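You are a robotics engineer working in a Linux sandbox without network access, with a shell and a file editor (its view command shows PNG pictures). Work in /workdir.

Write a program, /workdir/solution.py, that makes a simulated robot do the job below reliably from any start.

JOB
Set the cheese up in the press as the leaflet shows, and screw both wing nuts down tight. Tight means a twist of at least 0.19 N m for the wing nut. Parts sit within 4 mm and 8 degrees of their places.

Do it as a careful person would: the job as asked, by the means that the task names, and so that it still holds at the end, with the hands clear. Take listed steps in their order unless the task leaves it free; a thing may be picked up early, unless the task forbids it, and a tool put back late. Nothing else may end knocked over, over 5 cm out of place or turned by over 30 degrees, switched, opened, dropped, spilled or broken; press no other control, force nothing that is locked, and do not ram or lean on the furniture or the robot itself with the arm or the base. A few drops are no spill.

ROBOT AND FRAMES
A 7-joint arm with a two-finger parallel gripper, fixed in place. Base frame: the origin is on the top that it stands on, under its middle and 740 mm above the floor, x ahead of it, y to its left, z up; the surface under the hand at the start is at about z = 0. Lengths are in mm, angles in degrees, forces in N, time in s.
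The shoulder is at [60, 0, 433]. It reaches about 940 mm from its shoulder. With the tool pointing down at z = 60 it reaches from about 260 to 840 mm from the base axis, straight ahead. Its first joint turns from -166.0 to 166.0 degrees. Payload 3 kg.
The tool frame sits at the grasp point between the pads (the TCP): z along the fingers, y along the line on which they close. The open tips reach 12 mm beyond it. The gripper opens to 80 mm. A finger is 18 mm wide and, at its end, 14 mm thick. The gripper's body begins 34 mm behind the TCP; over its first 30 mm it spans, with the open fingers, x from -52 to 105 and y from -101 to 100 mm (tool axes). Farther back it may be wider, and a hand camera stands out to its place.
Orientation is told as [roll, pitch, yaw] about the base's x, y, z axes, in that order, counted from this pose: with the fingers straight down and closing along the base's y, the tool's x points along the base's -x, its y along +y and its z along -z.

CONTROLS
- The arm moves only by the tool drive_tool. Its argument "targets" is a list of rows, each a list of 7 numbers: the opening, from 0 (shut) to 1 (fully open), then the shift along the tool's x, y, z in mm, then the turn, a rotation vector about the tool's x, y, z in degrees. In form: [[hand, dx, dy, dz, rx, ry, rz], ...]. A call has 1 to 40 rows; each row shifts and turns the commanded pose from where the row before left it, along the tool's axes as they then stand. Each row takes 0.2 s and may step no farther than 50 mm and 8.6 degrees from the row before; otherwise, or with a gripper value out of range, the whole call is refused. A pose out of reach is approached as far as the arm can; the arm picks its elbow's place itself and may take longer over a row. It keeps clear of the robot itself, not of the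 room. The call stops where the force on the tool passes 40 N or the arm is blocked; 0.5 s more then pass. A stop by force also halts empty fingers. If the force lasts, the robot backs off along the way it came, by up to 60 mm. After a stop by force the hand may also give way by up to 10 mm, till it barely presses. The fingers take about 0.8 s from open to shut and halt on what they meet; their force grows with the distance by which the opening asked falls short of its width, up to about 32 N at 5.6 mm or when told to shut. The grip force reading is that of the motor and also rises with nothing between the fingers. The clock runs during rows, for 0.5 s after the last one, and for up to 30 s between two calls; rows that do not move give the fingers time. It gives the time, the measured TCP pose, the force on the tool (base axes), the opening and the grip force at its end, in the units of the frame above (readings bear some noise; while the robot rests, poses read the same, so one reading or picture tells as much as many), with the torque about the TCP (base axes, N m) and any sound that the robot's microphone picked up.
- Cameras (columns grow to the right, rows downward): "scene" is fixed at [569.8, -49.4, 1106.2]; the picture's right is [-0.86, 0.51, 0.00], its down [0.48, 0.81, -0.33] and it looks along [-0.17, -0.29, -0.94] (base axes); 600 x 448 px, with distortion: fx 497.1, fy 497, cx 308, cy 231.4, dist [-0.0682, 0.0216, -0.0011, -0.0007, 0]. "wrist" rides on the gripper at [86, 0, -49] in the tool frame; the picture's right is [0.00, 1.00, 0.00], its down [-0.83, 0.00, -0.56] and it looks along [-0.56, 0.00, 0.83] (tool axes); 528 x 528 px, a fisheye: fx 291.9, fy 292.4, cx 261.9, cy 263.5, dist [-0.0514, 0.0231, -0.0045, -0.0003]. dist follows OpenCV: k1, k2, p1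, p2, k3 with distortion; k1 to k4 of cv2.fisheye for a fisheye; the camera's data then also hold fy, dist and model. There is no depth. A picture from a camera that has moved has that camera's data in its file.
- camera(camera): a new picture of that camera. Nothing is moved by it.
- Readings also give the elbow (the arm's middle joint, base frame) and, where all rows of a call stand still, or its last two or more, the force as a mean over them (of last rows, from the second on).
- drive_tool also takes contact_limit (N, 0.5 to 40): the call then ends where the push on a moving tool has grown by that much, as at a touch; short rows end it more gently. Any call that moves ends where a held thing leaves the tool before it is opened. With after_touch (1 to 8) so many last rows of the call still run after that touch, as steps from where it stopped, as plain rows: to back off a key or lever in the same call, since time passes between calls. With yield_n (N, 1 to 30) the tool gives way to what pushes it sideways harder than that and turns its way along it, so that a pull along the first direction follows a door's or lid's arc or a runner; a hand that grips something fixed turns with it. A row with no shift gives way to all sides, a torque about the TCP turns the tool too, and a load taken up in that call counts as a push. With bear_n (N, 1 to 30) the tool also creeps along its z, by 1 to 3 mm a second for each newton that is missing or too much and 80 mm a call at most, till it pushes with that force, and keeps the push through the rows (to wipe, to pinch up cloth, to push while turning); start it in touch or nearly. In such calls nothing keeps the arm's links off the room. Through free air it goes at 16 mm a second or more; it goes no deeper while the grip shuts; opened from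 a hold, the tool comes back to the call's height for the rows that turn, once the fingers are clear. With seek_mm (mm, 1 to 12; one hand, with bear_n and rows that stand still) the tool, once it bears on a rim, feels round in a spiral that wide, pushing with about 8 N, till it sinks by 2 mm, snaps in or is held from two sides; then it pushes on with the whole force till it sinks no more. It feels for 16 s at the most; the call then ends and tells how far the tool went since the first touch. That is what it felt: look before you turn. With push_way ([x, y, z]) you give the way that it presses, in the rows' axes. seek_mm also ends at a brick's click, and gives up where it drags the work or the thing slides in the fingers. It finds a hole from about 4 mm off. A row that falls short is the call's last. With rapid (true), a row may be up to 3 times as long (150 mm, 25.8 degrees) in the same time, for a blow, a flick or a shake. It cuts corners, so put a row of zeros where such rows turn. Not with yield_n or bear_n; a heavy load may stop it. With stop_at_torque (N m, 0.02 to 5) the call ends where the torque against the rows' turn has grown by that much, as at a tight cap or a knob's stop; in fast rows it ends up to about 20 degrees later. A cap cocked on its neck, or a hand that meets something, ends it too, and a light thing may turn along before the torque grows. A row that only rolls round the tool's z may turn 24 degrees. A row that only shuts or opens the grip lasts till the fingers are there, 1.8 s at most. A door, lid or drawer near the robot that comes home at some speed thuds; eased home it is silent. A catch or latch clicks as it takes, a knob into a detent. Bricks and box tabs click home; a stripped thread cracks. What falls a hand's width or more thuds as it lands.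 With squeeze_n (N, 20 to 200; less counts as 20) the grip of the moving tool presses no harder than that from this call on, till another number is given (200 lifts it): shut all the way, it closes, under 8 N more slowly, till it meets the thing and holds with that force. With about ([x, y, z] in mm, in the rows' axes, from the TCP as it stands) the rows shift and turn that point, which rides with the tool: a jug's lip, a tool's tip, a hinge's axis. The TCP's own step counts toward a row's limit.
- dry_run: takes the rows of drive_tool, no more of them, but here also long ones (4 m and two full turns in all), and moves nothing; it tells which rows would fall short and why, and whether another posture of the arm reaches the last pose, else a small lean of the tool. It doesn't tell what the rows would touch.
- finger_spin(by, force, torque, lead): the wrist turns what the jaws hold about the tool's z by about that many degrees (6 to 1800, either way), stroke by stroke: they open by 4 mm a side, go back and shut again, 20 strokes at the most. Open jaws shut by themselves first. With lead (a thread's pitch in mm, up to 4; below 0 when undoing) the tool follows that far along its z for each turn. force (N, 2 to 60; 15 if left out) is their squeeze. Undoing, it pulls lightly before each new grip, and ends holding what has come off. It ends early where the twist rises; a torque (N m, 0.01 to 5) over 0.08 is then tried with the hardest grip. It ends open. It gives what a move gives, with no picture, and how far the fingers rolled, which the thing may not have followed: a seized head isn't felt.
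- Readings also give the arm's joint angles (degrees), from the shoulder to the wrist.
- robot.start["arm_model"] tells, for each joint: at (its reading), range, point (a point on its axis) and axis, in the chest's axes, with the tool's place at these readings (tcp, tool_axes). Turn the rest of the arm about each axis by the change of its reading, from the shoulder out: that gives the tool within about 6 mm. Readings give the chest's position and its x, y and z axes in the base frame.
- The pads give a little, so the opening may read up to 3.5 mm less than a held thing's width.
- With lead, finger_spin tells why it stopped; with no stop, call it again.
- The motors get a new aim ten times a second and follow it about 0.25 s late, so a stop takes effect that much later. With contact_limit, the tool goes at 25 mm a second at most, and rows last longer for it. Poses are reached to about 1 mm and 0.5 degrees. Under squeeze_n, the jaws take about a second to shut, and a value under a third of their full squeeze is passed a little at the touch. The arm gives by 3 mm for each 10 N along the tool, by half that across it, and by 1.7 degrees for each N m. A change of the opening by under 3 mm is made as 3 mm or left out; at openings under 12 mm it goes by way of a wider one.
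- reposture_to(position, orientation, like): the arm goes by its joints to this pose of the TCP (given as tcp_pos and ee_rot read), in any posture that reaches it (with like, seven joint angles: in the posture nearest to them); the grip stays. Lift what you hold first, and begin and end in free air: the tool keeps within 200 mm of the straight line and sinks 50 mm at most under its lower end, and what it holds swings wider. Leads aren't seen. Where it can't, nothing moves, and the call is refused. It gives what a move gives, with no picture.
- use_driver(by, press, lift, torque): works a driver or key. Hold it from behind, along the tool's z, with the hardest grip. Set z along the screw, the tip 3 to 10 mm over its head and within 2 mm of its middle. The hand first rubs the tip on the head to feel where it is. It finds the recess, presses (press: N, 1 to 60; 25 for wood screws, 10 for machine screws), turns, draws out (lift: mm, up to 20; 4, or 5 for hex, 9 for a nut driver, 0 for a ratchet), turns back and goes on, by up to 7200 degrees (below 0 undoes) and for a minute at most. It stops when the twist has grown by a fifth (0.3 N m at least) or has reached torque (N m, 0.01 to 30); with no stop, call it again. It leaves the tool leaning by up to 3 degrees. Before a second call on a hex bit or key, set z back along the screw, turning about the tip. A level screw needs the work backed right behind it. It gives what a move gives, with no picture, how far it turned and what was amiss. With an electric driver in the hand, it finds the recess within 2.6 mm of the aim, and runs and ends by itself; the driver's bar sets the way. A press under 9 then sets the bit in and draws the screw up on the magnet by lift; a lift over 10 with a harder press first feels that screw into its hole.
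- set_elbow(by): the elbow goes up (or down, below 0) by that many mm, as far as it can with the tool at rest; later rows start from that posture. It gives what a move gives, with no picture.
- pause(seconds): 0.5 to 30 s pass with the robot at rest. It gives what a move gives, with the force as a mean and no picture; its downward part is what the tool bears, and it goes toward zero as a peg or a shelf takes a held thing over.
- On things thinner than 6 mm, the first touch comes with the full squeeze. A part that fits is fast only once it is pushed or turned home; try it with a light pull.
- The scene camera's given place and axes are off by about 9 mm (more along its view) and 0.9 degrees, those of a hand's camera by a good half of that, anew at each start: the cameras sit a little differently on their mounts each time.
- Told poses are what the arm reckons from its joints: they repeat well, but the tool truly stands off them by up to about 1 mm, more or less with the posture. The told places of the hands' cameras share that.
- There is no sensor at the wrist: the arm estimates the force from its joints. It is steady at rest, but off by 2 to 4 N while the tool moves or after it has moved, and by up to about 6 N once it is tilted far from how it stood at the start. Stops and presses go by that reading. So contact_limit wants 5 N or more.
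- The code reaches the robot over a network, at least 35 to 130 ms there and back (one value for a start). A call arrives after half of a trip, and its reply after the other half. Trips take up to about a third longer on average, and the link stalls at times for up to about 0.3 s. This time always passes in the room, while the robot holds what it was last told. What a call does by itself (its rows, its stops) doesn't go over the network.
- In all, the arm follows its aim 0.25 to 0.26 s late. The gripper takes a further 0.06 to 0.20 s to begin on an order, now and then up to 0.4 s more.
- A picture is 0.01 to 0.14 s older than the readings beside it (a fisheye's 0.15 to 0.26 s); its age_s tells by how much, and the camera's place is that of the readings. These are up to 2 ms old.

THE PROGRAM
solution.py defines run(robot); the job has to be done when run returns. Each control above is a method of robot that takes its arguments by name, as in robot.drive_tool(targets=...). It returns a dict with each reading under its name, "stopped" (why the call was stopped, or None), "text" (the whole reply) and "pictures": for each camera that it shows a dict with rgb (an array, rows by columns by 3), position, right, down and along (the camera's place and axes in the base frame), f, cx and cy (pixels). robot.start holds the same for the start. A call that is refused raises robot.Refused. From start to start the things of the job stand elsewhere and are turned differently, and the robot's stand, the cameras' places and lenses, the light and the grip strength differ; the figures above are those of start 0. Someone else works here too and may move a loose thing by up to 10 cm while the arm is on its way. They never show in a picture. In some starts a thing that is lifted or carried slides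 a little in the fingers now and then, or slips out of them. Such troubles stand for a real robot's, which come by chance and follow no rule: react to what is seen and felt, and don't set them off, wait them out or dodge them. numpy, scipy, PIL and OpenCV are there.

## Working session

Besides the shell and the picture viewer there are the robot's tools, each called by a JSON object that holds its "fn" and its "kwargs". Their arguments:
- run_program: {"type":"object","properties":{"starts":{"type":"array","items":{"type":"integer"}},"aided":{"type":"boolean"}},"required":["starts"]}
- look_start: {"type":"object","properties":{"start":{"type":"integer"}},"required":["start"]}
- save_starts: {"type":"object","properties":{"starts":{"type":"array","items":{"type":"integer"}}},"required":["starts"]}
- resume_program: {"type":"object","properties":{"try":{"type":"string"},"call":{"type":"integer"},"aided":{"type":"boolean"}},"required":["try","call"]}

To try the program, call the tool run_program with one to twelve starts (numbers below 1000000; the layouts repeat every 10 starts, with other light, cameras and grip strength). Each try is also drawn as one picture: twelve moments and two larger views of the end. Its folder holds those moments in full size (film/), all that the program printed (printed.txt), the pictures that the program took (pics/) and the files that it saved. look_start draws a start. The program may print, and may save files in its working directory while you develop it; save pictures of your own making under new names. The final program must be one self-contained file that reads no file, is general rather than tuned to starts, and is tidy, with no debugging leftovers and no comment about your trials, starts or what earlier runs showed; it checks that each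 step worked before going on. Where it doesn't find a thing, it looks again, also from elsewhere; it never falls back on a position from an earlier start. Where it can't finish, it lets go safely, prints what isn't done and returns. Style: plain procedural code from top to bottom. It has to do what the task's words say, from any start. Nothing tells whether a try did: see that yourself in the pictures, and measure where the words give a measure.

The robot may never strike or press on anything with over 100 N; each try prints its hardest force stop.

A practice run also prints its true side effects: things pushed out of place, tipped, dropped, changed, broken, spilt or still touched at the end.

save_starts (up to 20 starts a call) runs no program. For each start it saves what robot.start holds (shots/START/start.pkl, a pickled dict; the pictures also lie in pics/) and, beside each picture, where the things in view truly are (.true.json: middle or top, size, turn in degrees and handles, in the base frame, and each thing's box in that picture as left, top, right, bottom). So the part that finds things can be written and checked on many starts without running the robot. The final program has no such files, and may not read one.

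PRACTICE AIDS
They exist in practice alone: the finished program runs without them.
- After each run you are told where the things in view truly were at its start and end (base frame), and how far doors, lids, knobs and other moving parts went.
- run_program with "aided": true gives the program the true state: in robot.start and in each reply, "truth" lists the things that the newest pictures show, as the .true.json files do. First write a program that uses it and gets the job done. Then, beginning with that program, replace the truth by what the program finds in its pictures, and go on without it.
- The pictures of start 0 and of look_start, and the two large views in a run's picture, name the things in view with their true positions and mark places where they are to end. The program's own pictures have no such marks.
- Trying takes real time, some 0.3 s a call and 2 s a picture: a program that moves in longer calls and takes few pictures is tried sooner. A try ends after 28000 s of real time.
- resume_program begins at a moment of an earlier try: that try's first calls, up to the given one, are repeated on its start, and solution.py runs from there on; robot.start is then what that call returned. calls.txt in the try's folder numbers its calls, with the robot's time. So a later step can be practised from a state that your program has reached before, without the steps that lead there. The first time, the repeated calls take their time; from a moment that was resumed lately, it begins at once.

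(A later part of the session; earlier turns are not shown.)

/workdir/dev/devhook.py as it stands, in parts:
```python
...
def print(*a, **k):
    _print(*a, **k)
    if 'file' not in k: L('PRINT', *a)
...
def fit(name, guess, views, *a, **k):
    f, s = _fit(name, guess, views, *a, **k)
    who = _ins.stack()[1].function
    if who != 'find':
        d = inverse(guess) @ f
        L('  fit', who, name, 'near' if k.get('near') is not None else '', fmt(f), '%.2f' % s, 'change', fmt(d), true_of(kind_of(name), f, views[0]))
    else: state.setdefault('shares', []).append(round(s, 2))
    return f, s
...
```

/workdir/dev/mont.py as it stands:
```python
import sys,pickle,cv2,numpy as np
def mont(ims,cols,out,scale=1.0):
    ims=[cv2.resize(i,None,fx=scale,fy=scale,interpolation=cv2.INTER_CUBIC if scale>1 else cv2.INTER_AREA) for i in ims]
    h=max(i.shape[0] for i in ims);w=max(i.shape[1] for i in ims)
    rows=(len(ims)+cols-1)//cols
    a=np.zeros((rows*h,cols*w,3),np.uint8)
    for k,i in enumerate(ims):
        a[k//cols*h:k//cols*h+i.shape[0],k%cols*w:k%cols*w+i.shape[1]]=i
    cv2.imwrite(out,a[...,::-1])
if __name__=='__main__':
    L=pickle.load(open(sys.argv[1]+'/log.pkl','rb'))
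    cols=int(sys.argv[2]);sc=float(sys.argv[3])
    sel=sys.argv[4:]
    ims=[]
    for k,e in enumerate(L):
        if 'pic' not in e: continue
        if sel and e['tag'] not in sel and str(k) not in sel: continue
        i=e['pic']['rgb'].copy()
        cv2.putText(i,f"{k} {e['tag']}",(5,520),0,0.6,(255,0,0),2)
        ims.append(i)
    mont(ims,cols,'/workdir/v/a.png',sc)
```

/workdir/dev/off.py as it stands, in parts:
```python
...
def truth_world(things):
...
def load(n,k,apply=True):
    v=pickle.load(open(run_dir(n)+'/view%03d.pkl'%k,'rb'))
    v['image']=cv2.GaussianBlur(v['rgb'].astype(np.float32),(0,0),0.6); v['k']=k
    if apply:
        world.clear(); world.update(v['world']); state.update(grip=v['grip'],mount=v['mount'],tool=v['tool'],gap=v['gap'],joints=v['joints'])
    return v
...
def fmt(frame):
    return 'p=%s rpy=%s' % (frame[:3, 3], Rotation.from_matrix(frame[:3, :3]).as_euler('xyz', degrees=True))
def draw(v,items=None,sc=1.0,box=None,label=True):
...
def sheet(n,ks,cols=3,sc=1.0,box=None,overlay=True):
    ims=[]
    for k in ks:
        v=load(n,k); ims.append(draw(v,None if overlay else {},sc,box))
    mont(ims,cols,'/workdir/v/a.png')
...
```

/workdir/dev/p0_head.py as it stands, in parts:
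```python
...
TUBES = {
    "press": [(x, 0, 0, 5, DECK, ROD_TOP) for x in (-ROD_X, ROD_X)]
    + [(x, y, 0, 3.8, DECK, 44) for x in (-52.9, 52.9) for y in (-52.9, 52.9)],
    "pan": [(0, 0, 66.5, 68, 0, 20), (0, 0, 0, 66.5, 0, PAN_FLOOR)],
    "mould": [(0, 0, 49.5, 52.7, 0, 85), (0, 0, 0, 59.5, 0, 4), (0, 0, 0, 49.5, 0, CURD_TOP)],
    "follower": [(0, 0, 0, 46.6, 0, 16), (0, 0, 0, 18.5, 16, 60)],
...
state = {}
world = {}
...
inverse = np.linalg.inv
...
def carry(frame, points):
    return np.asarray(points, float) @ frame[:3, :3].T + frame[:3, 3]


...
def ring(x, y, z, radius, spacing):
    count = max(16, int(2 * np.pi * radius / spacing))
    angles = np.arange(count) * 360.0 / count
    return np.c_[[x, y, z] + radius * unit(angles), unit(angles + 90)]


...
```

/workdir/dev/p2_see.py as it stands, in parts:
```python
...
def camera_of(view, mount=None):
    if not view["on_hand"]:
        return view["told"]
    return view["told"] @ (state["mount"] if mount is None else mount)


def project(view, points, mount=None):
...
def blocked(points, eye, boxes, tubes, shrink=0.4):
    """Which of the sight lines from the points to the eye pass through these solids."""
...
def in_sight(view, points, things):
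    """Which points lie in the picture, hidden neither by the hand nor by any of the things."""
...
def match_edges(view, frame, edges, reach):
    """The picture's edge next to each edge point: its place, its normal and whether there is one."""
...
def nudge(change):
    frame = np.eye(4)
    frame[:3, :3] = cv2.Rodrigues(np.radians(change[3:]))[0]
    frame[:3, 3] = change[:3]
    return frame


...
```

View /workdir/v/a.png

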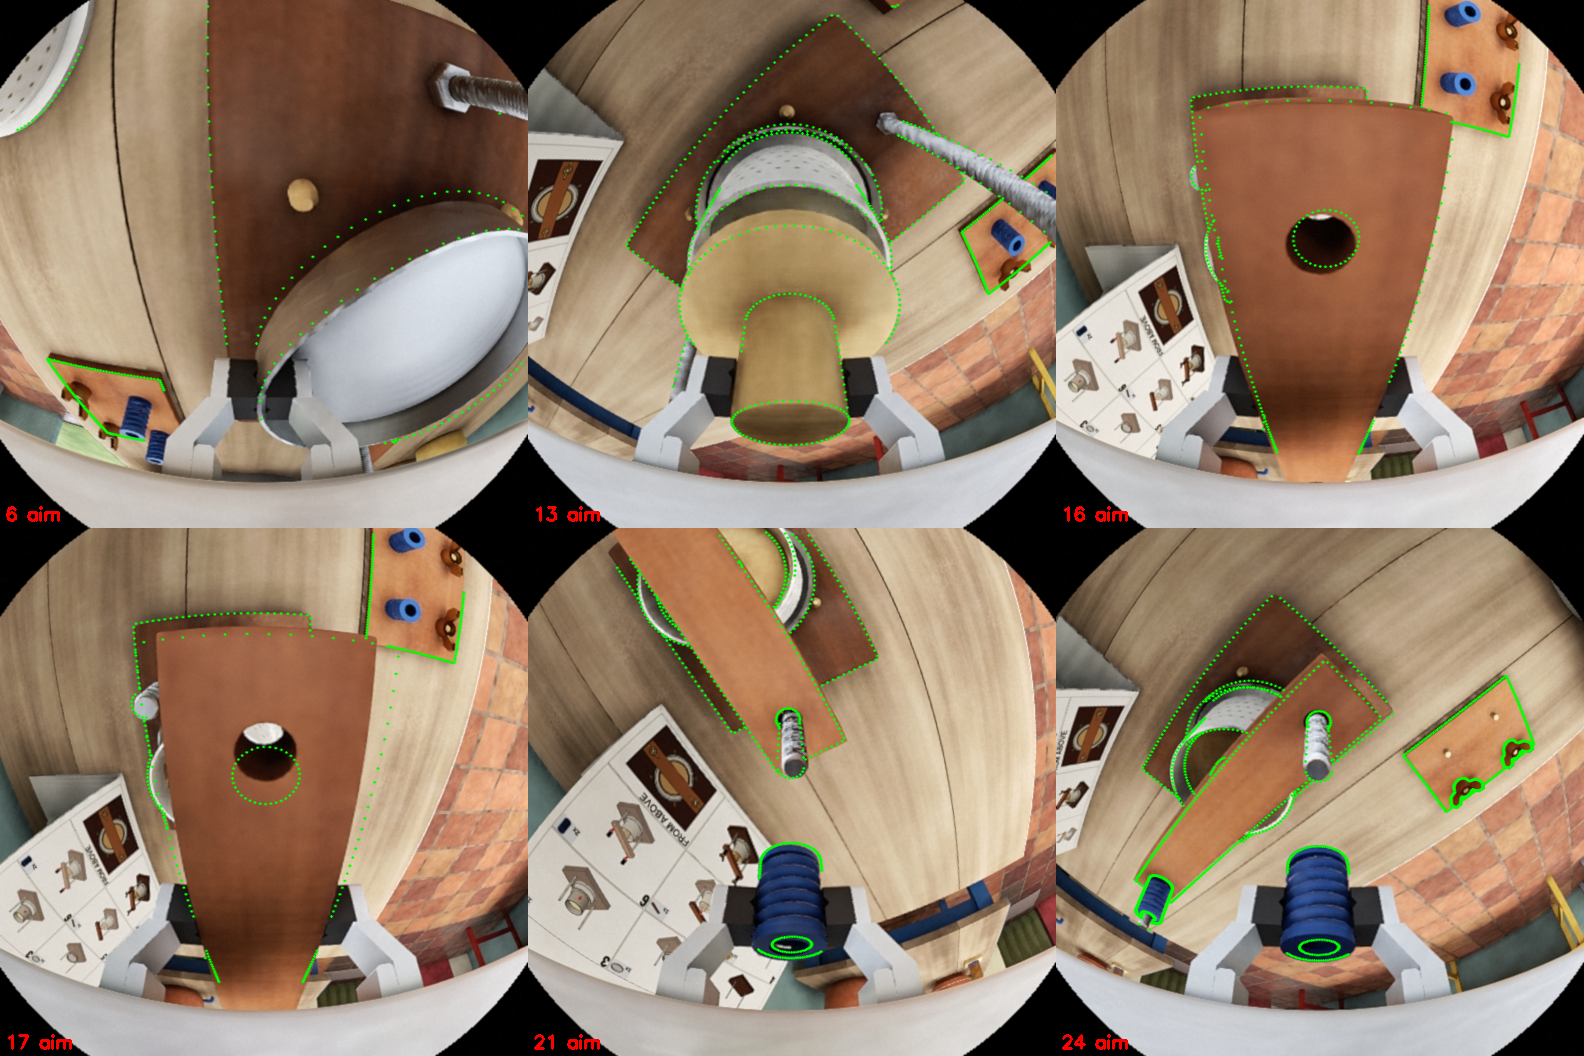

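```bash
cd /workdir/runs; grep -n "fit\|look" 019_start12/log.txt | cut -c1-200 | sed -n 8,14p; echo; cut -c1-200 019_start10/log.txt | grep -v "opening\|check_press" | sed -n 22,175p | awk 'NR>24'
```

```text
34:  56.8 look 6 aim p=[558.1  -0.9  78.8] rpy=[  0.2   0.  170.4] gap 3.6
35:  56.8   fit check_grip pan  p=[544.4 -66.3  57.3] rpy=[ -3.   -1.4 170.3] 0.41 change p=[ 2.5 -0.8 -4.5] rpy=[-2.9 -1.4  0. ] TRUE [546.0, -66.0, 68.0] foot 54.0 yaw -176.0 tilt 3
40:  61.7 look 7 aim p=[558.   -1.7  78.6] rpy=[  0.2   0.  170.4] gap 3.6
41:  61.7   fit check_grip pan  p=[544.5 -66.8  57.3] rpy=[ -3.1  -1.4 170.3] 0.43 change p=[ 2.4 -1.1 -4.3] rpy=[-3.  -1.4  0. ] TRUE [546.0, -67.0, 68.0] foot 53.0 yaw -176.0 tilt 3
46:  66.0 look 8 aim p=[557.8  -1.9  79. ] rpy=[  0.6   0.2 170.9] gap 3.6
47:  66.0   fit check_grip pan  p=[544.9 -67.1  58.1] rpy=[ -2.7  -1.2 170.8] 0.44 change p=[ 2.4 -1.3 -4.5] rpy=[-3.  -1.4  0. ] TRUE [546.0, -67.0, 69.0] foot 55.0 yaw -176.0 tilt 3
52:  70.2 look 9 aim p=[557.9  -1.6  78.5] rpy=[  0.2   0.  170.5] gap 3.6

  80.2   fit check_seat pan  p=[ 352.3 -434.9   29.5] rpy=[  0.5  -4.4 -57.2] 0.72 change p=[ 1.2 -0.2 -2.5] rpy=[ 0.5 -4.4 -0. ] TRUE [351.0, -434.0, 42.0] foot 32.0 yaw 133.0 tilt 0
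  80.2 > put_in mould 
  80.2 > pick_up mould 
  80.2 > grip mould 
  83.5    travelled: p=[610.3, -368.4, 166.1] rot=[-0.1, -0.1, -15.1] F=[-0.3, 2.4, -1.1] T=[-0.12, -0.13, -0.07] gap=18.7 q=[-34, 41, 0, 100, 0, 39, -19] 
  84.6 look 10 grip p=[ 609.7 -369.1  165.9] rpy=[ -0.1   0.  -15. ] gap 18.7
  84.6   find mould 30 p=[ 596.6 -417.9    0. ] rpy=[0. 0. 0.] 0.66 0.23 0.25 0.2 0.16 TRUE [595.0, -418.0, 43.0] foot 0.0 yaw 157.0 tilt 0
  89.8    drive feel_to 11 {'contact_limit': 7.0}: p=[609.7, -369.2, 75.4] rot=[-0.1, 0.0, -15.0] F=[-0.4, 0.5, -0.1] T=[0.06, -0.08, -0.09] gap=27.5 q=[-34, 52, 0, 96, 0, 32, -19] 
  94.1 > aim mould 
  97.3    travelled: p=[392.9, -406.4, 163.0] rot=[0.0, -0.4, -57.1] F=[-1.7, 1.9, -4.3] T=[0.05, -0.39, -0.1] gap=4.1 q=[-49, 24, -1, 132, 1, 23, 6] 
  99.3 look 11 aim p=[ 394.8 -405.6  146.8] rpy=[  0.1  -0.5 -57.1] gap 4.1
  99.3   fit check_grip mould  p=[ 354.7 -432.5   71.3] rpy=[  0.6  -0.4 -57. ] 0.81 change p=[0.3 1.8 0. ] rpy=[ 0.6 -0.2 -0. ] TRUE [353.0, -434.0, 113.0] foot 70.0 yaw 116.0 tilt 1
 104.1 > lead_in mould 345 
 106.7    drive feel_to 10 {'contact_limit': 7.0}: p=[392.9, -406.5, 111.4] rot=[-0.5, -0.1, -57.1] F=[-1.8, 1.7, -4.3] T=[0.07, -0.43, -0.02] gap=4.1 q=[-49, 32, -2, 130, 1, 18, 6] stopped in row 10:
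 109.5 > check_seat mould 
 110.6 look 12 check_seat p=[ 392.1 -406.7  211.7] rpy=[ -0.6  -0.1 -57.1] gap 20.1
 110.6   fit check_seat mould  p=[ 351.9 -434.5   37.2] rpy=[ -0.2  -0.2 -57. ] 0.83 change p=[0.8 0.  1.2] rpy=[-0.2 -0.2  0. ] TRUE [351.0, -435.0, 78.0] foot 36.0 yaw 116.0 tilt 0
 110.6 > put_in follower 
 110.6 > pick_up follower 
 110.6 > grip follower 
 114.7    travelled: p=[726.0, -504.2, 138.8] rot=[0.1, -23.0, -37.3] F=[1.0, 1.8, -1.2] T=[-0.18, 0.03, -0.18] gap=20.1 q=[-37, 68, 0, 61, 0, 28, 0] 
 115.8 look 13 grip p=[ 725.9 -504.1  138.4] rpy=[  0.1 -23.  -37.3] gap 20.1
 115.8   find follower 30 p=[ 724.5 -503.5    0. ] rpy=[0. 0. 0.] 0.86 0.13 0.13 TRUE [725.0, -504.0, 30.0] foot 0.0 yaw 139.0 tilt 0
 121.1    drive feel_to 11 {'contact_limit': 7.0}: p=[724.1, -503.6, 47.5] rot=[0.1, -23.0, -37.3] F=[-1.1, 0.1, -0.7] T=[0.08, -0.26, -0.06] gap=59.8 q=[-37, 84, 0, 46, 0, 28, 0] 
 122.5 PRINT Trying again: the fingers did not close on the follower.
 122.5 > back_off 
 127.7    drive back_off 7 {'contact_limit': 20}: p=[723.9, -503.6, 106.9] rot=[-0.1, -23.0, -36.7] F=[-2.0, 1.7, -0.8] T=[-0.17, -0.28, -0.07] gap=16.0 q=[-37, 72, 0, 58, 0, 26, -1] 
 127.7 > pick_up follower 
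 127.7 > grip follower 
 128.8    travelled: p=[725.1, -503.4, 137.5] rot=[-0.1, -22.8, -37.2] F=[-0.9, 1.1, -0.3] T=[-0.04, -0.2, 0.04] gap=16.0 q=[-37, 68, 0, 62, 0, 28, 0] 
 129.8 look 14 grip p=[ 725.3 -503.6  138. ] rpy=[ -0.1 -22.9 -37.2] gap 16.0
 129.8   find follower 30 NONE 
 129.8   find follower 140 p=[ 661.2 -571.1    0. ] rpy=[0. 0. 0.] 0.86 0.18 0.26 0.13 0.0 TRUE [661.0, -573.0, 30.0] foot 0.0 yaw 136.0 tilt 0
 131.4    travelled: p=[661.6, -570.9, 138.1] rot=[0.4, -23.0, -43.5] F=[-0.6, 1.7, -0.2] T=[-0.12, -0.09, 0.03] gap=16.0 q=[-43, 67, -1, 64, 2, 26, -1] 
 132.5 look 15 grip p=[ 661.2 -571.3  138.1] rpy=[  0.2 -23.  -43.5] gap 16.0
 132.5   find follower 30 p=[ 660.5 -571.6    0. ] rpy=[0. 0. 0.] 0.86 0.11 TRUE [661.0, -573.0, 30.0] foot 0.0 yaw 136.0 tilt 0
 137.8    drive feel_to 11 {'contact_limit': 7.0}: p=[660.3, -571.4, 47.9] rot=[0.0, -22.9, -43.5] F=[-0.4, 1.3, -1.3] T=[-0.08, -0.13, -0.14] gap=60.9 q=[-43, 82, -1, 50, 2, 26, -1] 
 139.6 > draw_out follower 
 153.8    drive feel_to 6 {'contact_limit': 7.0}: p=[646.2, -492.1, 48.0] rot=[0.0, -23.0, -43.5] F=[0.2, 1.6, -0.4] T=[-0.14, -0.12, -0.18] gap=37.7 q=[-37, 67, -3, 79, 3, 11, 3] stopped in row 6: th
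 156.6 > grip follower 
 158.5    travelled: p=[645.8, -492.8, 137.7] rot=[0.2, 0.1, -44.9] F=[-0.3, 0.5, -0.5] T=[-0.05, 0.04, -0.02] gap=53.7 q=[-40, 63, -1, 63, 1, 54, 4] 
 159.6 look 16 grip p=[ 646.1 -492.7  138.1] rpy=[  0.2   0.  -44.9] gap 53.7
 159.6   find follower 30 p=[ 647.1 -492.2    0. ] rpy=[0. 0. 0.] 0.87 0.17 0.11 TRUE [647.0, -493.0, 30.0] foot 0.0 yaw 136.0 tilt 0
 164.7    drive feel_to 11 {'contact_limit': 7.0}: p=[647.0, -491.7, 47.8] rot=[0.0, -0.1, -45.2] F=[1.6, 1.0, -0.3] T=[-0.09, 0.13, -0.12] gap=60.5 q=[-39, 76, -1, 53, 1, 51, 5] 
 169.2 > aim follower 
 174.5    travelled: p=[352.9, -433.6, 201.3] rot=[0.1, 0.0, 2.8] F=[-0.4, 0.7, -1.4] T=[0.08, 0.0, -0.13] gap=37.7 q=[-56, 19, 0, 133, 0, 29, -59] 
 176.4 look 17 aim p=[ 350.8 -434.4  186.9] rpy=[0.1 0.  2.7] gap 37.7
 176.4   fit check_grip follower  p=[ 350.2 -433.8  139.8] rpy=[0.1 1.  2.9] 0.65 change p=[-1.2  0.8  0.4] rpy=[-0.  1.  0.] TRUE [352.0, -434.0, 170.0] foot 139.0 yaw -176.0 tilt 0
 176.4   fit aim mould  p=[ 351.4 -434.3   36. ] rpy=[  0.    0.  -56.8] 0.74 change p=[-0.5  0.7  0. ] rpy=[ 0.  0. -0.] TRUE [351.0, -435.0, 78.0] foot 36.0 yaw 116.0 tilt 0
 182.0 > lead_in follower 45 
 185.9    drive feel_to 15 {'contact_limit': 7.0}: p=[351.5, -436.0, 135.5] rot=[0.0, -1.0, 2.8] F=[-1.2, 1.0, -0.6] T=[-0.06, -0.21, -0.07] gap=37.7 q=[-57, 28, 0, 131, 2, 20, -61] stopped in row 15:
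 188.7 > check_seat follower 
 189.8 look 18 check_seat p=[ 351.3 -435.1  235.7] rpy=[ 0.  -1.   2.8] gap 53.7
 189.8   fit check_seat follower  p=[ 352.2 -435.8   88.1] rpy=[-0.5  0.2  3. ] 0.89 change p=[ 0.7 -1.8  0.1] rpy=[-0.5  0.2 -0. ] TRUE [353.0, -436.0, 118.0] foot 88.0 yaw -176.0 tilt 0
 189.8 > put_in bar 
 189.8 > pick_up bar 
 189.8 > grip bar 
 194.4    travelled: p=[87.7, -292.1, 109.1] rot=[0.0, 0.0, 149.2] F=[-0.4, 1.4, 0.4] T=[-0.04, -0.08, -0.06] gap=53.7 q=[-92, 27, 16, 144, 144, -12, -11] 
 195.5 look 19 grip p=[  87.7 -292.2  109. ] rpy=[  0.    0.  149.3] gap 53.7
 195.5   find bar 30 p=[  54.7 -272.6    0. ] rpy=[  0.    0.  149.2] 0.81 0.53 0.52 0.23 TRUE [54.0, -272.0, 12.0] foot 0.0 yaw 149.0 tilt 0
 200.7    drive feel_to 11 {'contact_limit': 7.0}: p=[87.0, -292.4, 18.6] rot=[0.0, 0.0, 149.3] F=[-0.2, -0.4, -0.8] T=[0.16, 0.09, -0.03] gap=64.6 q=[-75, 43, 0, 137, 143, 0, -6] 
 206.4 > aim bar 
 208.6       split 2
 210.2       split 2
 210.2       split 3
 212.7       split 3
 215.4    travelled: p=[348.5, -379.1, 274.4] rot=[0.1, 0.1, -41.9] F=[0.2, 0.4, -2.9] T=[0.03, 0.09, -0.02] gap=41.8 q=[-55, 3, 3, 142, 0, 36, -11] 
 218.1 look 20 aim p=[ 349.1 -378.5  257.3] rpy=[  0.   -0.2 -41.4] gap 41.8
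 218.1   fit check_grip bar  p=[ 377.3 -402.7  235.9] rpy=[ -0.1   2.4 -41.5] 0.71 change p=[-0.9  1.  -2.9] rpy=[-0.   2.6 -0.1] TRUE [378.0, -404.0, 247.0] foot 229.0 yaw -42.0 tilt 3
 218.1   fit aim press near p=[ 350.5 -433.6    0. ] rpy=[  0.    0.  -42.1] 0.67 change p=[-0.3 -0.   0. ] rpy=[0. 0. 0.] TRUE [350.0, -434.0, 110.0] foot 0.0 yaw 138.0 tilt 0
 223.9 > lead_in bar 0 
 226.9    drive feel_to 12 {'contact_limit': 7.0}: p=[322.0, -408.7, 232.3] rot=[0.3, -2.7, -42.0] F=[0.0, 2.0, -2.1] T=[-0.12, -0.01, -0.05] gap=41.8 q=[-58, 9, 0, 142, 2, 26, -17] 
 232.3    drive feel_to 23 {'contact_limit': 7.0}: p=[322.9, -409.0, 168.7] rot=[0.0, -2.9, -42.0] F=[-0.2, 1.0, -2.7] T=[0.07, -0.01, -0.08] gap=41.8 q=[-57, 19, 0, 141, 2, 17, -17] stopped in row 23
 235.1 > check_seat bar 
 236.2 look 21 check_seat p=[ 322.8 -409.1  278.5] rpy=[  0.   -2.4 -42. ] gap 57.8
 236.2   fit check_seat bar  p=[ 351.5 -434.3  150. ] rpy=[  0.4   0.  -42. ] 0.90 change p=[1.2 0.4 2. ] rpy=[0.4 0.  0. ] TRUE [351.0, -435.0, 160.0] foot 148.0 yaw -42.0 tilt 0
 236.2 > put_in spring 1 
 236.2 > pick_up spring 1 
 236.2 > grip spring 1 
 236.2 > search_for spring 1 
 241.8    travelled: p=[265.9, -135.6, 130.1] rot=[0.2, 0.2, 146.5] F=[0.5, 1.2, 0.1] T=[-0.09, -0.02, -0.05] gap=57.8 q=[-38, 20, 14, 152, 150, -10, 39] 
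 242.9 look 22 look_down_on p=[ 265.9 -135.9  130.1] rpy=[  0.1   0.2 146.6] gap 57.8
 242.9   find board 140 p=[ 265.9 -136.8    0. ] rpy=[  0.    0.  127.6] 0.78 0.23 0.38 0.28 TRUE [265.0, -136.0, 10.0] foot 0.0 yaw 127.0 tilt 0
 242.9   find spring 1 90 p=[ 216.4 -122.8   10. ] rpy=[0. 0. 0.] 0.86 0.93 0.18 0.24 0.18 TRUE [217.0, -123.0, 28.0] foot 10.0 yaw 127.0 tilt 0
 242.9   find spring 2 90 p=[ 265.7 -186.8   10. ] rpy=[0. 0. 0.] 0.93 0.18 0.18 TRUE [266.0, -186.0, 28.0] foot 10.0 yaw 127.0 tilt 0
 242.9   find nut 1 90 p=[ 320.6 -151.    10. ] rpy=[  0.    0.  127.6] 0.84 0.91 0.43 TRUE [320.0, -151.0, 24.0] foot 10.0 yaw 127.0 tilt 0
 242.9   find nut 2 90 p=[265.4 -79.1  10. ] rpy=[  0.    0.  127.5] 0.91 0.43 TRUE [266.0, -79.0, 24.0] foot 10.0 yaw 127.0 tilt 0
 245.6    travelled: p=[216.9, -122.8, 125.9] rot=[0.1, 0.2, 150.0] F=[-0.8, 1.3, -0.5] T=[0.0, -0.08, -0.06] gap=57.8 q=[-33, 17, 4, 160, 157, -4, 24] 
 246.7 look 23 grip p=[ 217.  -122.8  125.7] rpy=[  0.1   0.1 149.9] gap 57.8
 246.7   find board 140 p=[ 265.6 -136.6    0. ] rpy=[  0.    0.  127.5] 0.84 0.42 0.34 0.39 0.4 TRUE [265.0, -136.0, 10.0] foot 0.0 yaw 127.0 tilt 0
 246.7   find spring 1 30 p=[ 216.8 -122.9   10. ] rpy=[0. 0. 0.] 0.93 0.16 TRUE [217.0, -123.0, 28.0] foot 10.0 yaw 127.0 tilt 0
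 252.1    drive feel_to 11 {'contact_limit': 7.0}: p=[216.7, -123.0, 35.8] rot=[0.0, 0.0, 150.0] F=[0.0, 0.4, 0.0] T=[0.08, -0.14, -0.05] gap=46.9 q=[-11, 38, -10, 154, 150, 13, 41] 
 255.9 > aim spring 1 
 259.1       split 3
 262.1       split 3
 262.1    travelled: p=[460.0, -498.7, 274.9] rot=[0.1, 0.0, 2.7] F=[-1.0, 0.4, -1.7] T=[0.1, -0.13, -0.01] gap=23.5 q=[-51, 26, -1, 106, 0, 48, -54] 
 264.0 look 24 aim p=[ 460.  -498.8  259. ] rpy=[0.1 0.1 3.2] gap 23.5
 264.0   fit check_grip spring 1  p=[ 460.2 -498.   233.7] rpy=[ 0.1 -0.1  3.2] 0.74 change p=[0.5 0.9 0.1] rpy=[-0.  -0.2  0. ] TRUE [459.0, -499.0, 251.0] foot 233.0 yaw -20.0 tilt 0
 264.0   fit aim press near p=[ 349.8 -433.9    0. ] rpy=[  0.    0.  -41.8] 1.00 change p=[-0.1 -0.   0. ] rpy=[0. 0. 0.] TRUE [350.0, -434.0, 110.0] foot 0.0 yaw 138.0 tilt 0
 269.1 > lead_in spring 1 45 
 272.1    drive feel_to 12 {'contact_limit': 7.0}: p=[424.5, -501.1, 238.2] rot=[0.1, 0.5, 3.1] F=[0.6, 1.1, -0.8] T=[-0.06, 0.01, 0.01] gap=23.5 q=[-52, 27, -2, 112, 0, 42, -57] 
 275.5    drive feel_to 14 {'contact_limit': 7.0}: p=[424.6, -501.1, 197.6] rot=[-0.3, 0.1, 3.1] F=[-0.2, 0.4, -0.5] T=[0.01, -0.01, 0.02] gap=23.5 q=[-52, 31, -2, 112, 1, 37, -58] 
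 278.3 > check_seat spring 1 
 279.4 look 25 check_seat p=[ 424.8 -500.8  297.3] rpy=[-0.2  0.1  3.1] gap 39.4
 279.4   fit check_seat spring 1  p=[ 426.6 -500.7  168.7] rpy=[0. 0. 3.] 0.82 change p=[ 1.2  1.  -3.3] rpy=[0. 0. 0.] TRUE [424.0, -501.0, 190.0] foot 172.0 yaw -20.0 tilt 0
 279.4 > put_in spring 2 
 279.4 > pick_up spring 2 
 279.4 > grip spring 2 
 287.0    travelled: p=[265.7, -186.1, 126.3] rot=[0.1, 0.1, -149.9] F=[1.9, 0.8, 0.5] T=[-0.01, 0.09, 0.02] gap=39.4 q=[-51, 23, 17, 147, 149, -13, -35] 
 288.1 look 26 grip p=[ 265.5 -186.   126.3] rpy=[   0.1    0.1 -150. ] gap 39.4
 288.1   find board 140 p=[ 265.1 -137.1    0. ] rpy=[  0.    0.  127.6] 0.77 0.42 0.38 0.31 0.31 TRUE [265.0, -136.0, 10.0] foot 0.0 yaw 127.0 tilt 0
 288.1   find spring 2 30 p=[ 265.6 -186.8   10. ] rpy=[0. 0. 0.] 0.98 0.2 TRUE [266.0, -186.0, 28.0] foot 10.0 yaw 127.0 tilt 0
 293.4    drive feel_to 11 {'contact_limit': 7.0}: p=[265.0, -186.2, 35.6] rot=[0.1, 0.1, -150.0] F=[0.2, 1.6, -0.5] T=[-0.1, 0.0, 0.03] gap=46.6 q=[-31, 39, 0, 142, 144, 1, -25] 
 297.4 > aim spring 2 
 299.9       split 2
 301.5       split 2
 301.5       split 3
 303.1    SOUND heard: thud
 303.1 PRINT Trying again: the arm was stopped on its way (the held thing left the tool; the commanded pose is now the measured one).
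 303.1 > back_off 
 308.2    drive back_off 7 {'contact_limit': 20}: p=[386.6, -255.4, 341.0] rot=[23.5, -3.2, -69.8] F=[-0.1, -0.8, 1.1] T=[0.1, 0.0, -0.01] gap=16.0 q=[-50, -20, 9, 157, 41, 35, -5] 
 308.2 > pick_up spring 2 
 308.2 > grip spring 2 
 310.3    travelled: p=[397.5, -251.5, 115.7] rot=[0.2, 0.1, -75.0] F=[-1.4, 0.8, -0.2] T=[-0.06, -0.28, -0.07] gap=16.0 q=[-36, 23, 0, 149, 2, 8, 37] 
 311.5 look 27 grip p=[ 397.5 -251.4  116.2] rpy=[  0.3   0.1 -75. ] gap 16.0
 311.5   find spring 2 30 NONE 
 311.5   find spring 2 140 NONE 0.31 0.31 
 311.5 > search_for spring 2 
 313.5    travelled: p=[398.0, -251.9, 200.0] rot=[0.1, 0.1, -36.6] F=[-0.4, 1.1, -1.8] T=[0.01, -0.09, -0.07] gap=16.0 q=[-37, 7, 0, 152, 0, 21, 0] 
 314.6 look 28 look_down_on p=[ 398.  -251.8  200. ] rpy=[  0.1   0.1 -36.7] gap 16.0
```

```bash
cd /workdir/dev; python3 -c "
from off import *
d='/workdir/runs/019_start10'
sheet(d,[13,14,27,28],2,1.3,overlay=False)
"; grep -n "opening" /workdir/runs/019_start10/log.txt | cut -c1-150 | sed -n '/ 29[0-9]\.\| 12[0-9]\./p'
```

```text
81: 122.5    opening 0: p=[723.9, -503.8, 47.4] rot=[-0.1, -23.0, -36.7] F=[0.5, -0.2, -1.8] T=[0.03, -0.04, -0.04] gap=0.0 q=[-37, 84, 0, 46, 0, 28, 
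84: 124.7    opening 16: p=[723.9, -503.8, 47.4] rot=[-0.1, -23.0, -36.7] F=[0.6, -0.2, -1.8] T=[0.02, -0.05, -0.04] gap=16.0 q=[-37, 84, 0, 46, 0, 28
163: 248.3    opening 46: p=[217.1, -122.8, 125.7] rot=[0.1, 0.1, 149.9] F=[-0.8, 1.3, -0.6] T=[0.0, -0.08, -0.07] gap=46.9 q=[-33, 17, 4, 159, 157, -
189: 289.6    opening 46: p=[265.5, -186.0, 126.2] rot=[0.1, 0.1, -150.0] F=[1.8, 1.0, 0.3] T=[-0.06, 0.11, -0.03] gap=46.6 q=[-51, 23, 17, 147, 149, 
191: 294.6    opening 0: p=[264.9, -186.4, 35.5] rot=[-0.4, -0.1, -150.0] F=[0.0, 0.4, -1.1] T=[-0.08, -0.08, 0.02] gap=23.5 q=[-32, 39, 0, 141, 143, 
```

View /workdir/v/a.png

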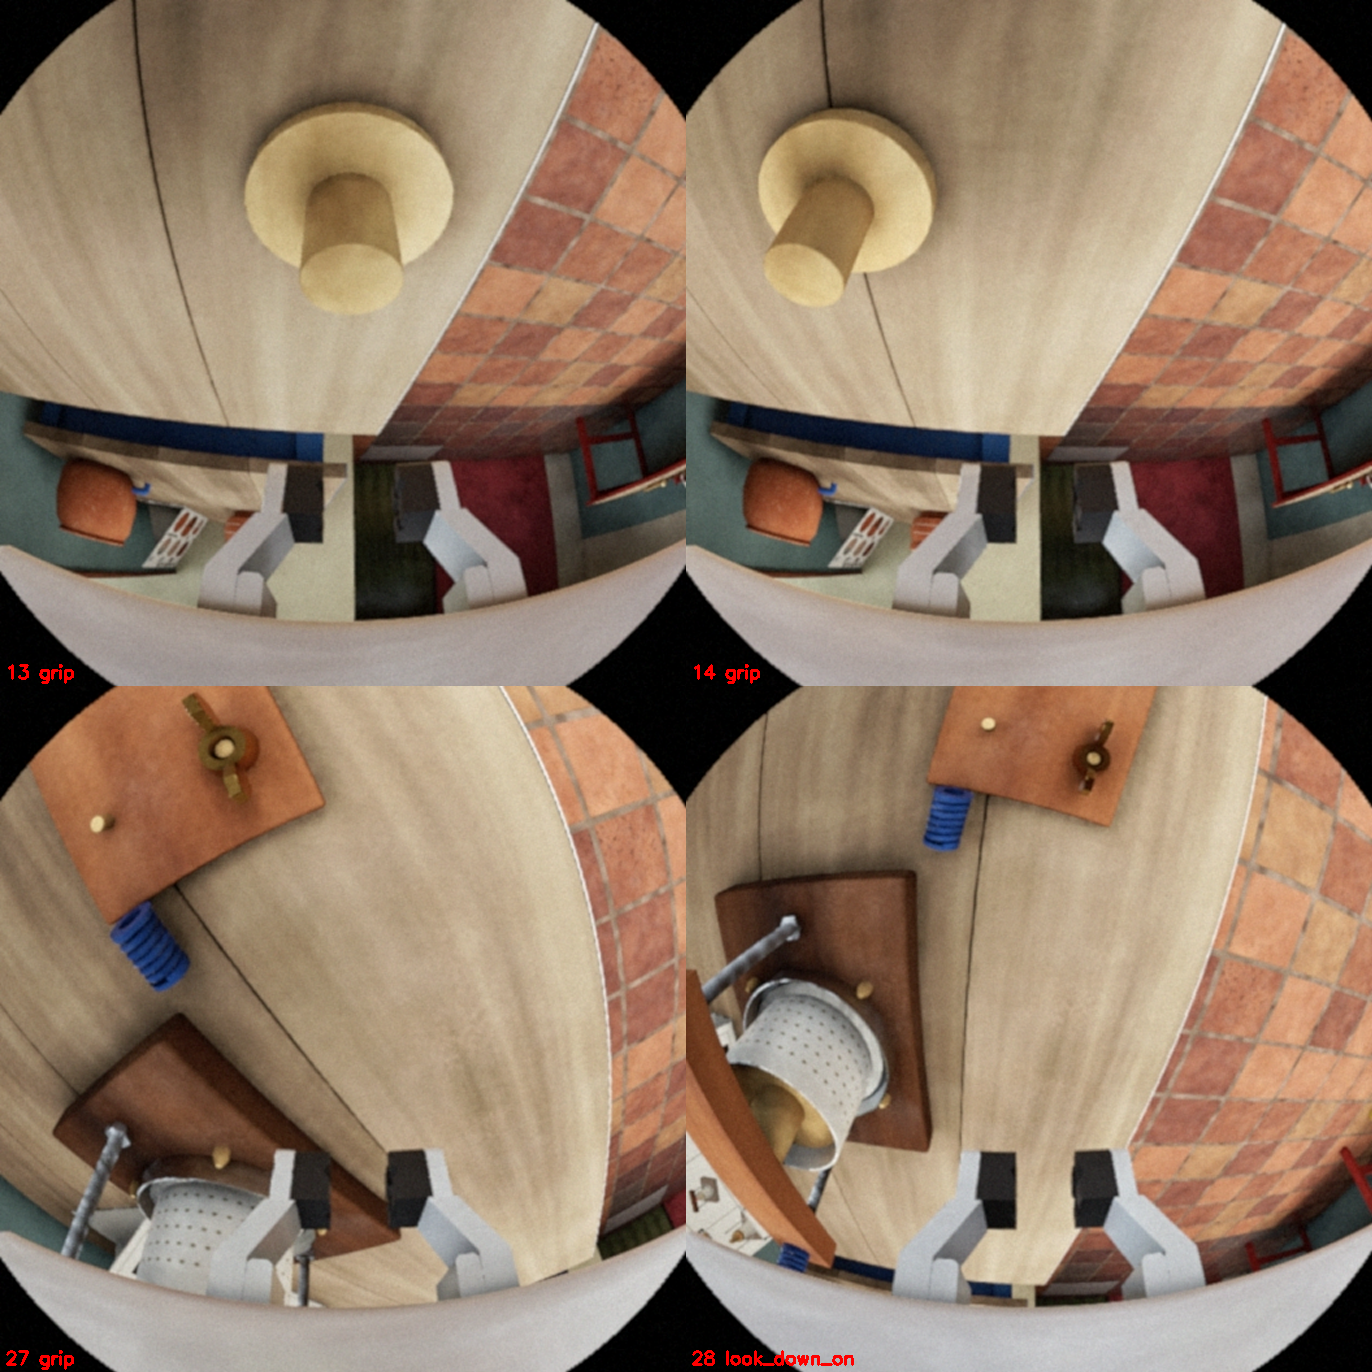

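```bash
cd /workdir/dev; cat t8.py; cat > t10.py <<'E'
from off import *
from t8 import crop
ims=[]
for d,k in (('019_start17',13),('019_start17',24),('019_start12',6)):
    v=load('/workdir/runs/'+d,k); n,o=state['grip']
    f=v['tool']@o
    if n=='pan': f,s=fit(n,f,[v],(8,8,4,5,5,0),(12,8,5,3,2,1.5))
    im=draw(v,{n:f},2.0,(120,180,420,480) if n!='pan' else (228,180,528,480))
    ims.append(im)
mont(ims,3,'/workdir/v/a.png')
E
sed -i 's/^from t8 import crop//' t10.py; python3 t10.py
```

```text
from off import *
def crop(v,n,f,half,size=600):
    c=project(v,carry(f,[[0,0,15]]))[0]; sc=size/(2*half)
    M=np.array([[sc,0,-(c[0]-half)*sc],[0,sc,-(c[1]-half)*sc]])
    im=cv2.warpAffine(v['rgb'],M,(size,size),flags=cv2.INTER_CUBIC)
    e=visible_edges(n,f,v); px=project(v,carry(f,e[:,:3])); sp,no,ok=match_edges(v,f,e,1.5)
    good=ok&(abs(((px-sp)*no).sum(1))<0.8)
    for u,g in zip(px@M[:,:2].T+M[:,2],good): cv2.circle(im,tuple(int(a*16) for a in u),24,(0,255,0) if g else (255,0,0),-1,cv2.LINE_AA,4)
    return im
if __name__=='__main__':
  ims=[]
  for i in (10,16):
    V,T=survey(i); P=world['press']; world.clear(); world.update(stand=pose(),press=P)
    for k,n,h in ((4,'pan',90),(5,'mould',95),(8,'bar',190)):
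        f,s=fit(n,T[n],[V[k]]); ims.append(crop(V[k],n,f,h))
    if i==10:
        ch=[pose([*o['centre'][:2],0]) for v in V for o in v['truth'] if 'farm' in o['name']][0]
        ims.append(crop(V[1],'cheese',ch,60))
    else:
        ch=[pose([*o['centre'][:2],0]) for o in V[8]['truth'] if 'farm' in o['name']][0]
        ims.append(crop(V[8],'cheese',ch,90))
    print(tint_of(ims[-1][290:310,290:310].reshape(-1,3).mean(0)))
  mont(ims,4,'/workdir/v/a.png',0.8)
```

View /workdir/v/a.png

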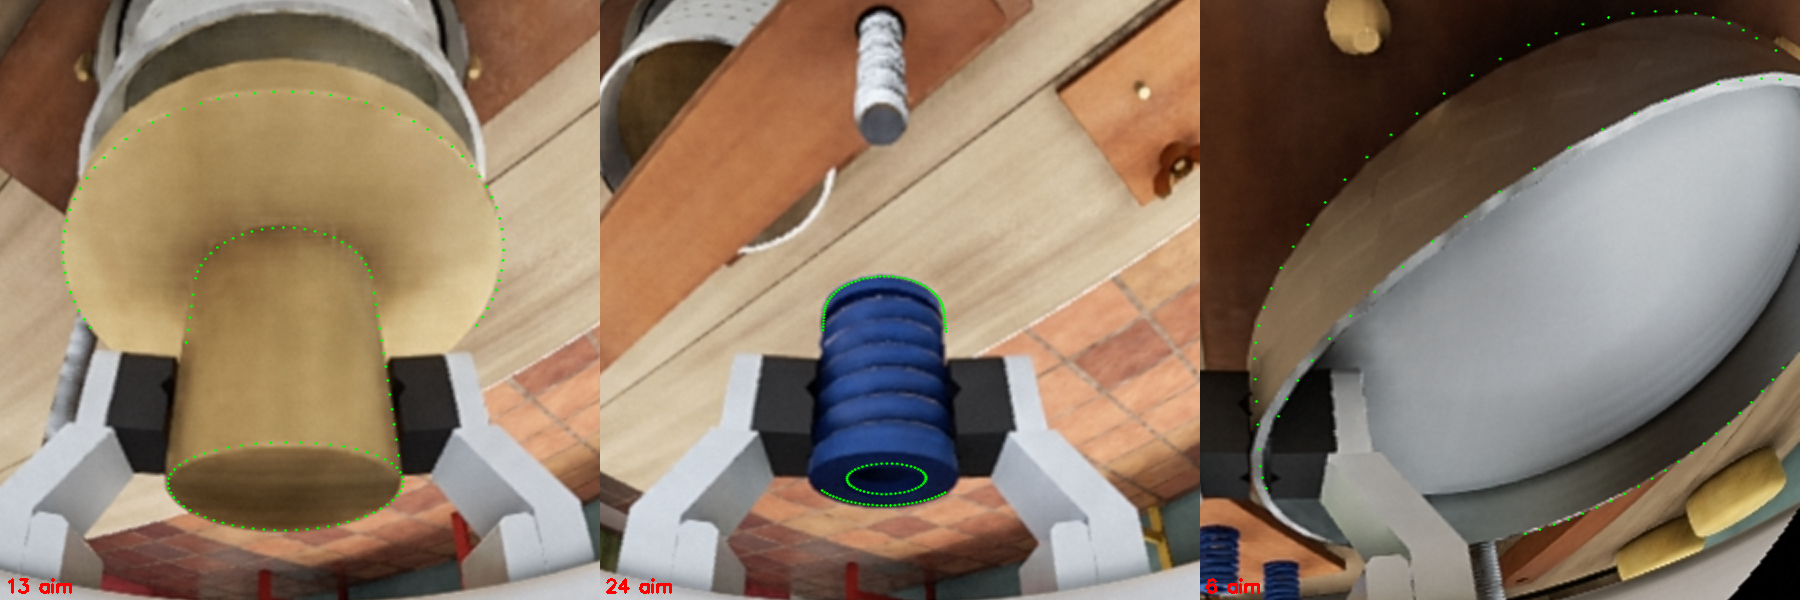

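```bash
cd /workdir/dev; python3 - <<'E'
import json
for o in json.load(open('/workdir/shots/7/pics/000_scene.true.json'))['things']:
    print({k:v for k,v in o.items() if k not in('box','centre')})
E
for d in 019_start10 019_start12 019_start17; do grep "look" ../runs/$d/log.txt | grep -v ">" | awk '{printf "%s:%s ",$3,$4}' | cut -c1-700; echo; done
```

```text
{'name': 'press base', 'size': [260.0, 170.0, 220.0], 'yaw': -178.0, 'tilt': 0, 'foot_top_z': [0.0, 220.0]}
{'name': 'whey pan', 'size': [136.0, 136.0, 20.0], 'yaw': 159.0, 'tilt': 0, 'foot_top_z': [0.0, 20.0]}
{'name': 'cheese mould', 'size': [120.0, 120.0, 85.0], 'yaw': -170.0, 'tilt': 0, 'foot_top_z': [0.0, 85.0]}
{'name': 'wooden follower', 'size': [94.0, 94.0, 60.0], 'yaw': 180.0, 'tilt': 0, 'foot_top_z': [0.0, 60.0]}
{'name': 'press bar', 'size': [250.0, 42.0, 24.0], 'yaw': -177.0, 'tilt': 0, 'foot_top_z': [0.0, 24.0]}
{'name': 'press spring', 'size': [24.0, 23.0, 36.0], 'yaw': -180.0, 'tilt': 0, 'foot_top_z': [10.0, 46.0]}
{'name': 'press spring', 'size': [24.0, 23.0, 36.0], 'yaw': -180.0, 'tilt': 0, 'foot_top_z': [10.0, 46.0]}
{'name': 'wing nut', 'size': [52.0, 21.0, 27.0], 'yaw': -180.0, 'tilt': 0, 'foot_top_z': [10.0, 37.0]}
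{'name': 'wing nut', 'size': [52.0, 21.0, 27.0], 'yaw': -180.0, 'tilt': 0, 'foot_top_z': [10.0, 37.0]}
{'name': 'peg board', 'size': [170.0, 120.0, 20.0], 'yaw': -180.0, 'tilt': 0, 'foot_top_z': [0.0, 20.0]}
0:find_press 1:circle_press 2:circle_press 3:circle_press 4:circle_press 5:grip 6:look_down_on 7:grip 8:aim 9:check_seat 10:grip 11:aim 12:check_seat 13:grip 14:grip 15:grip 16:grip 17:aim 18:check_seat 19:grip 20:aim 21:check_seat 22:look_down_on 23:grip 24:aim 25:check_seat 26:grip 27:grip 28:look_down_on 29:grip 30:look_down_on 31:circle_press 32:circle_press 33:circle_press 34:circle_press 35:grip 36:look_down_on 37:circle_press 38:circle_press 39:circle_press 40:circle_press 41:look_down_on 42:look_down_on 43:grip 44:look_down_on 45:circle_press 46:circle_press 47:circle_press 48:circle_press 49:look_down_on 50:look_down_on 51:circle_press 52:circle_press 53:circle_press 54:circle_press

0:find_press 1:circle_press 2:circle_press 3:circle_press 4:circle_press 5:grip 6:aim 7:aim 8:aim 9:aim 10:aim 11:aim 

0:find_press 1:circle_press 2:circle_press 3:circle_press 4:circle_press 5:grip 6:aim 7:check_seat 8:grip 9:aim 10:check_seat 11:grip 12:grip 13:aim 14:check_seat 15:grip 16:aim 17:aim 18:check_seat 19:look_down_on 20:grip 21:aim 22:check_seat 23:grip 24:aim 25:aim 26:aim 27:aim 28:aim 29:aim 
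```

```bash
cd /workdir/dev; cat > t11.py <<'E'
from off import *
import sys
R='/workdir/runs/'
def getv(d,k,name):
    v=load(R+d if isinstance(d,str) else d,k)
    if state['grip'] and state['grip'][0]==name: f=v['tool']@state['grip'][1]
    else:
        f=world.get(name)
        if f is None: f=truth_world(v['truth'])[name]
    return v,f,dict(world),state['grip'],state['mount']
def dims_fit(name,items,circles,init,spread_hand):
    # circles: function(dims)->list of (r,z,facing)
    V=[getv(d,k,name) for d,k in items]
    fr=[]
    for v,f,W,g,m in V:
        world.clear(); world.update(W); state.update(grip=g,mount=m)
        f,s=fit(name,f,[v],spread_hand if g else (5,5,2,0,0,0),(8,5,3,2,1.5)); fr.append(f)
    x=np.r_[init,np.zeros(6*len(V))]; n=len(init)
    for reach in (4,3,2,1.5,1.5):
        M=[]
        for i,(v,_,W,g,m) in enumerate(V):
            world.clear(); world.update(W); state.update(grip=g,mount=m)
            f=fr[i]@nudge(x[n+6*i:n+6*i+6]); eye=carry(inverse(f),camera_of(v)[:3,3])
            for j,(r,z,fa) in enumerate(circles(x[:n])):
                e=ring(0,0,z,r,2); o=e[:,:2]/r
                e=e[fa*((eye[:2]-e[:,:2])*o).sum(1)>=0]
                W2={k:w for k,w in W.items() if k!=name}; 
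                ok=in_sight(v,carry(f,e[:,:3]),W2)&~blocked(e[:,:3],eye,[],TUBES[name],2.0)
                e=e[ok]
                if len(e)<3: continue
                sp,no,fo=match_edges(v,f,e,reach)
                M.append((i,j,e[fo,:2]/r,sp[fo],no[fo],len(e)))
        def res(x,split=False):
            out=[]; C=circles(x[:n])
            for i,j,o,sp,no,_ in M:
                r,z,_=C[j]; f=fr[i]@nudge(x[n+6*i:n+6*i+6])
                out.append(((project(V[i][0],carry(f,np.c_[o*r,np.full(len(o),z)]),V[i][4])-sp)*no).sum(1))
            if split: return out
            pri=[x[n+6*i:n+6*i+6]*((.05,.05,.05,.05,.05,9) if V[i][3] else (.05,.05,2,5,5,9)) for i in range(len(V))]
            return np.concatenate(out+pri+[(x[:n]-init)*0.3])
        x=least_squares(res,x,loss='cauchy',f_scale=max(.4,reach/4)).x
    print(name,x[:n])
    o=res(x,True)
    for i in range(len(V)):
        print(' ',items[i],[(m[1],'%d/%d'%((abs(r)<.8).sum(),m[5])) for m,r in zip(M,o) if m[0]==i], fmt(inverse(V[i][1])@fr[i]@nudge(x[n+6*i:n+6*i+6])))
if __name__=='__main__':
  dims_fit('follower',[('019_start17',13),('019_start10',17),('019_start17',12),('019_start10',16),('019_start10',13),('019_start17',11),('019_start17',14),('019_start10',18)],
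    lambda d:[(d[0],60,0),(d[1],d[2],0),(d[3],d[2],1),(d[4],d[5],1)],np.array([19,47,16,19,47,0.]),(3,1,3,0,5,0))
  dims_fit('pan',[('019_start17',6),('019_start10',8),('019_start12',6),('019_start17',5),('019_start10',7),('019_start12',5),('019_start17',7),('019_start10',9)],
    lambda d:[(d[0],20,-1),(d[1],20,1),(d[2],d[3],1),(d[4],20,1),(d[5],d[6],-1)],np.array([68,66.5,67,0,68.3,65,4.]),(8,8,4,5,5,0))
E
python3 t11.py
```

```text
follower [18.77 47.1  13.37 19.   46.99  1.63]
  ('019_start17', 13) [(0, '53/58'), (1, '69/90'), (3, '47/48')] p=[ 0.3  -0.34  1.07] rpy=[ 0.05  0.67 -0.  ]
  ('019_start10', 17) [(0, '49/58'), (1, '63/90'), (3, '47/48')] p=[0.88 0.95 0.84] rpy=[ 0.06  0.31 -0.  ]
  ('019_start17', 12) [(0, '47/58'), (1, '119/129'), (3, '43/48')] p=[ 2.46 -1.33  0.68] rpy=[-0.08 -0.09  0.  ]
  ('019_start10', 16) [(0, '49/58'), (1, '117/131'), (3, '36/48')] p=[1.93 0.99 0.16] rpy=[-0.12 -0.57  0.  ]
  ('019_start10', 13) [(0, '49/58'), (1, '119/124'), (3, '42/51')] p=[ 0.32 -0.22 -0.01] rpy=[-0.25 -0.4   0.  ]
  ('019_start17', 11) [(0, '55/58'), (1, '120/123'), (3, '49/52')] p=[2.26 4.69 0.03] rpy=[ 0.12 -0.02 -0.  ]
  ('019_start17', 14) [(0, '58/58'), (1, '89/132'), (3, '8/17')] p=[1.28 0.11 0.24] rpy=[-0.06  0.   -0.  ]
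  ('019_start10', 18) [(0, '58/58'), (1, '94/122'), (3, '9/15')] p=[ 2.01 -0.35 -0.17] rpy=[-0.44 -0.51  0.  ]
pan [66.7  68.45 68.2   1.03 68.45 64.73  4.19]
  ('019_start17', 6) [(0, '43/56'), (1, '53/53'), (2, '57/57'), (3, '53/53'), (4, '76/79')] p=[ 3.8  -0.2  -2.18] rpy=[-2.85 -0.3  -0.02]
  ('019_start10', 8) [(0, '18/53'), (1, '16/52'), (2, '2/62'), (3, '16/52'), (4, '11/60')] p=[-0.5  -1.04 -1.23] rpy=[-3.46  3.03 -0.07]
  ('019_start12', 6) [(0, '26/52'), (1, '50/51'), (2, '53/56'), (3, '50/51'), (4, '57/61')] p=[ 1.71 -1.76 -3.22] rpy=[-3.33  0.04 -0.05]
  ('019_start17', 5) [(0, '92/145'), (1, '34/63'), (2, '22/63'), (3, '34/63'), (4, '98/140')] p=[0.6  0.57 2.76] rpy=[ 1.91 -0.52 -0.01]
  ('019_start10', 7) [(0, '138/148'), (1, '60/61'), (2, '29/61'), (3, '60/61'), (4, '93/143')] p=[-1.25  0.16 -0.39] rpy=[-0.3  -0.12  0.  ]
  ('019_start12', 5) [(0, '133/148'), (1, '59/62'), (2, '55/62'), (3, '59/62'), (4, '128/142')] p=[-2.02 -0.49 -0.01] rpy=[ 0.3  -0.32 -0.  ]
  ('019_start17', 7) [(0, '106/147'), (1, '61/63'), (2, '23/63'), (3, '61/63'), (4, '134/140')] p=[ 0.52 -1.17  0.21] rpy=[-0.05 -0.21  0.  ]
  ('019_start10', 9) [(0, '104/149'), (1, '52/60'), (2, '11/61'), (3, '52/60'), (4, '102/143')] p=[0.94 0.91 0.13] rpy=[ 0.25 -0.81 -0.  ]
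```

```bash
cd /workdir/dev; grep -A3 "look 8 \|look 9 " ../runs/019_start10/log.txt | cut -c1-220; cat > t10.py <<'E'
from off import *
ims=[]
for d,k in (('019_start10',8),('019_start10',9),('019_start17',5)):
    v=load('/workdir/runs/'+d,k)
    ims.append(draw(v,{},1.2))
mont(ims,3,'/workdir/v/a.png')
E
python3 t10.py
```

```text
  69.0 look 8 aim p=[ 408.7 -397.3   78.8] rpy=[ -0.1  -0.2 -56.8] gap 2.7
  69.0   fit check_grip pan  p=[ 353.1 -431.9   56.9] rpy=[  2.8  -0.7 -56.9] 0.63 change p=[-1.4  2.8 -5.1] rpy=[ 2.6 -0.5 -0. ] TRUE [353.0, -432.0, 67.0] foot 51.0 yaw 133.0 tilt 4
  69.0   fit check_press press  p=[ 351.6 -433.4    0. ] rpy=[  0.    0.  -41.9] 0.72 change p=[0.  1.2 0. ] rpy=[ 0.  0. -0.] TRUE [350.0, -434.0, 110.0] foot 0.0 yaw 138.0 tilt 0
  73.8 > lead_in pan 345 
--
  80.2 look 9 check_seat p=[ 407.9 -398.8  149.7] rpy=[ -3.1   0.4 -57.1] gap 18.7
  80.2   fit check_press press  p=[ 351.8 -433.8    0. ] rpy=[  0.    0.  -41.9] 0.87 change p=[ 0.4 -0.2  0. ] rpy=[ 0.  0. -0.] TRUE [350.0, -434.0, 110.0] foot 0.0 yaw 138.0 tilt 0
  80.2   fit check_seat pan  p=[ 352.3 -434.9   29.5] rpy=[  0.5  -4.4 -57.2] 0.72 change p=[ 1.2 -0.2 -2.5] rpy=[ 0.5 -4.4 -0. ] TRUE [351.0, -434.0, 42.0] foot 32.0 yaw 133.0 tilt 0
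  80.2 > put_in mould 
```

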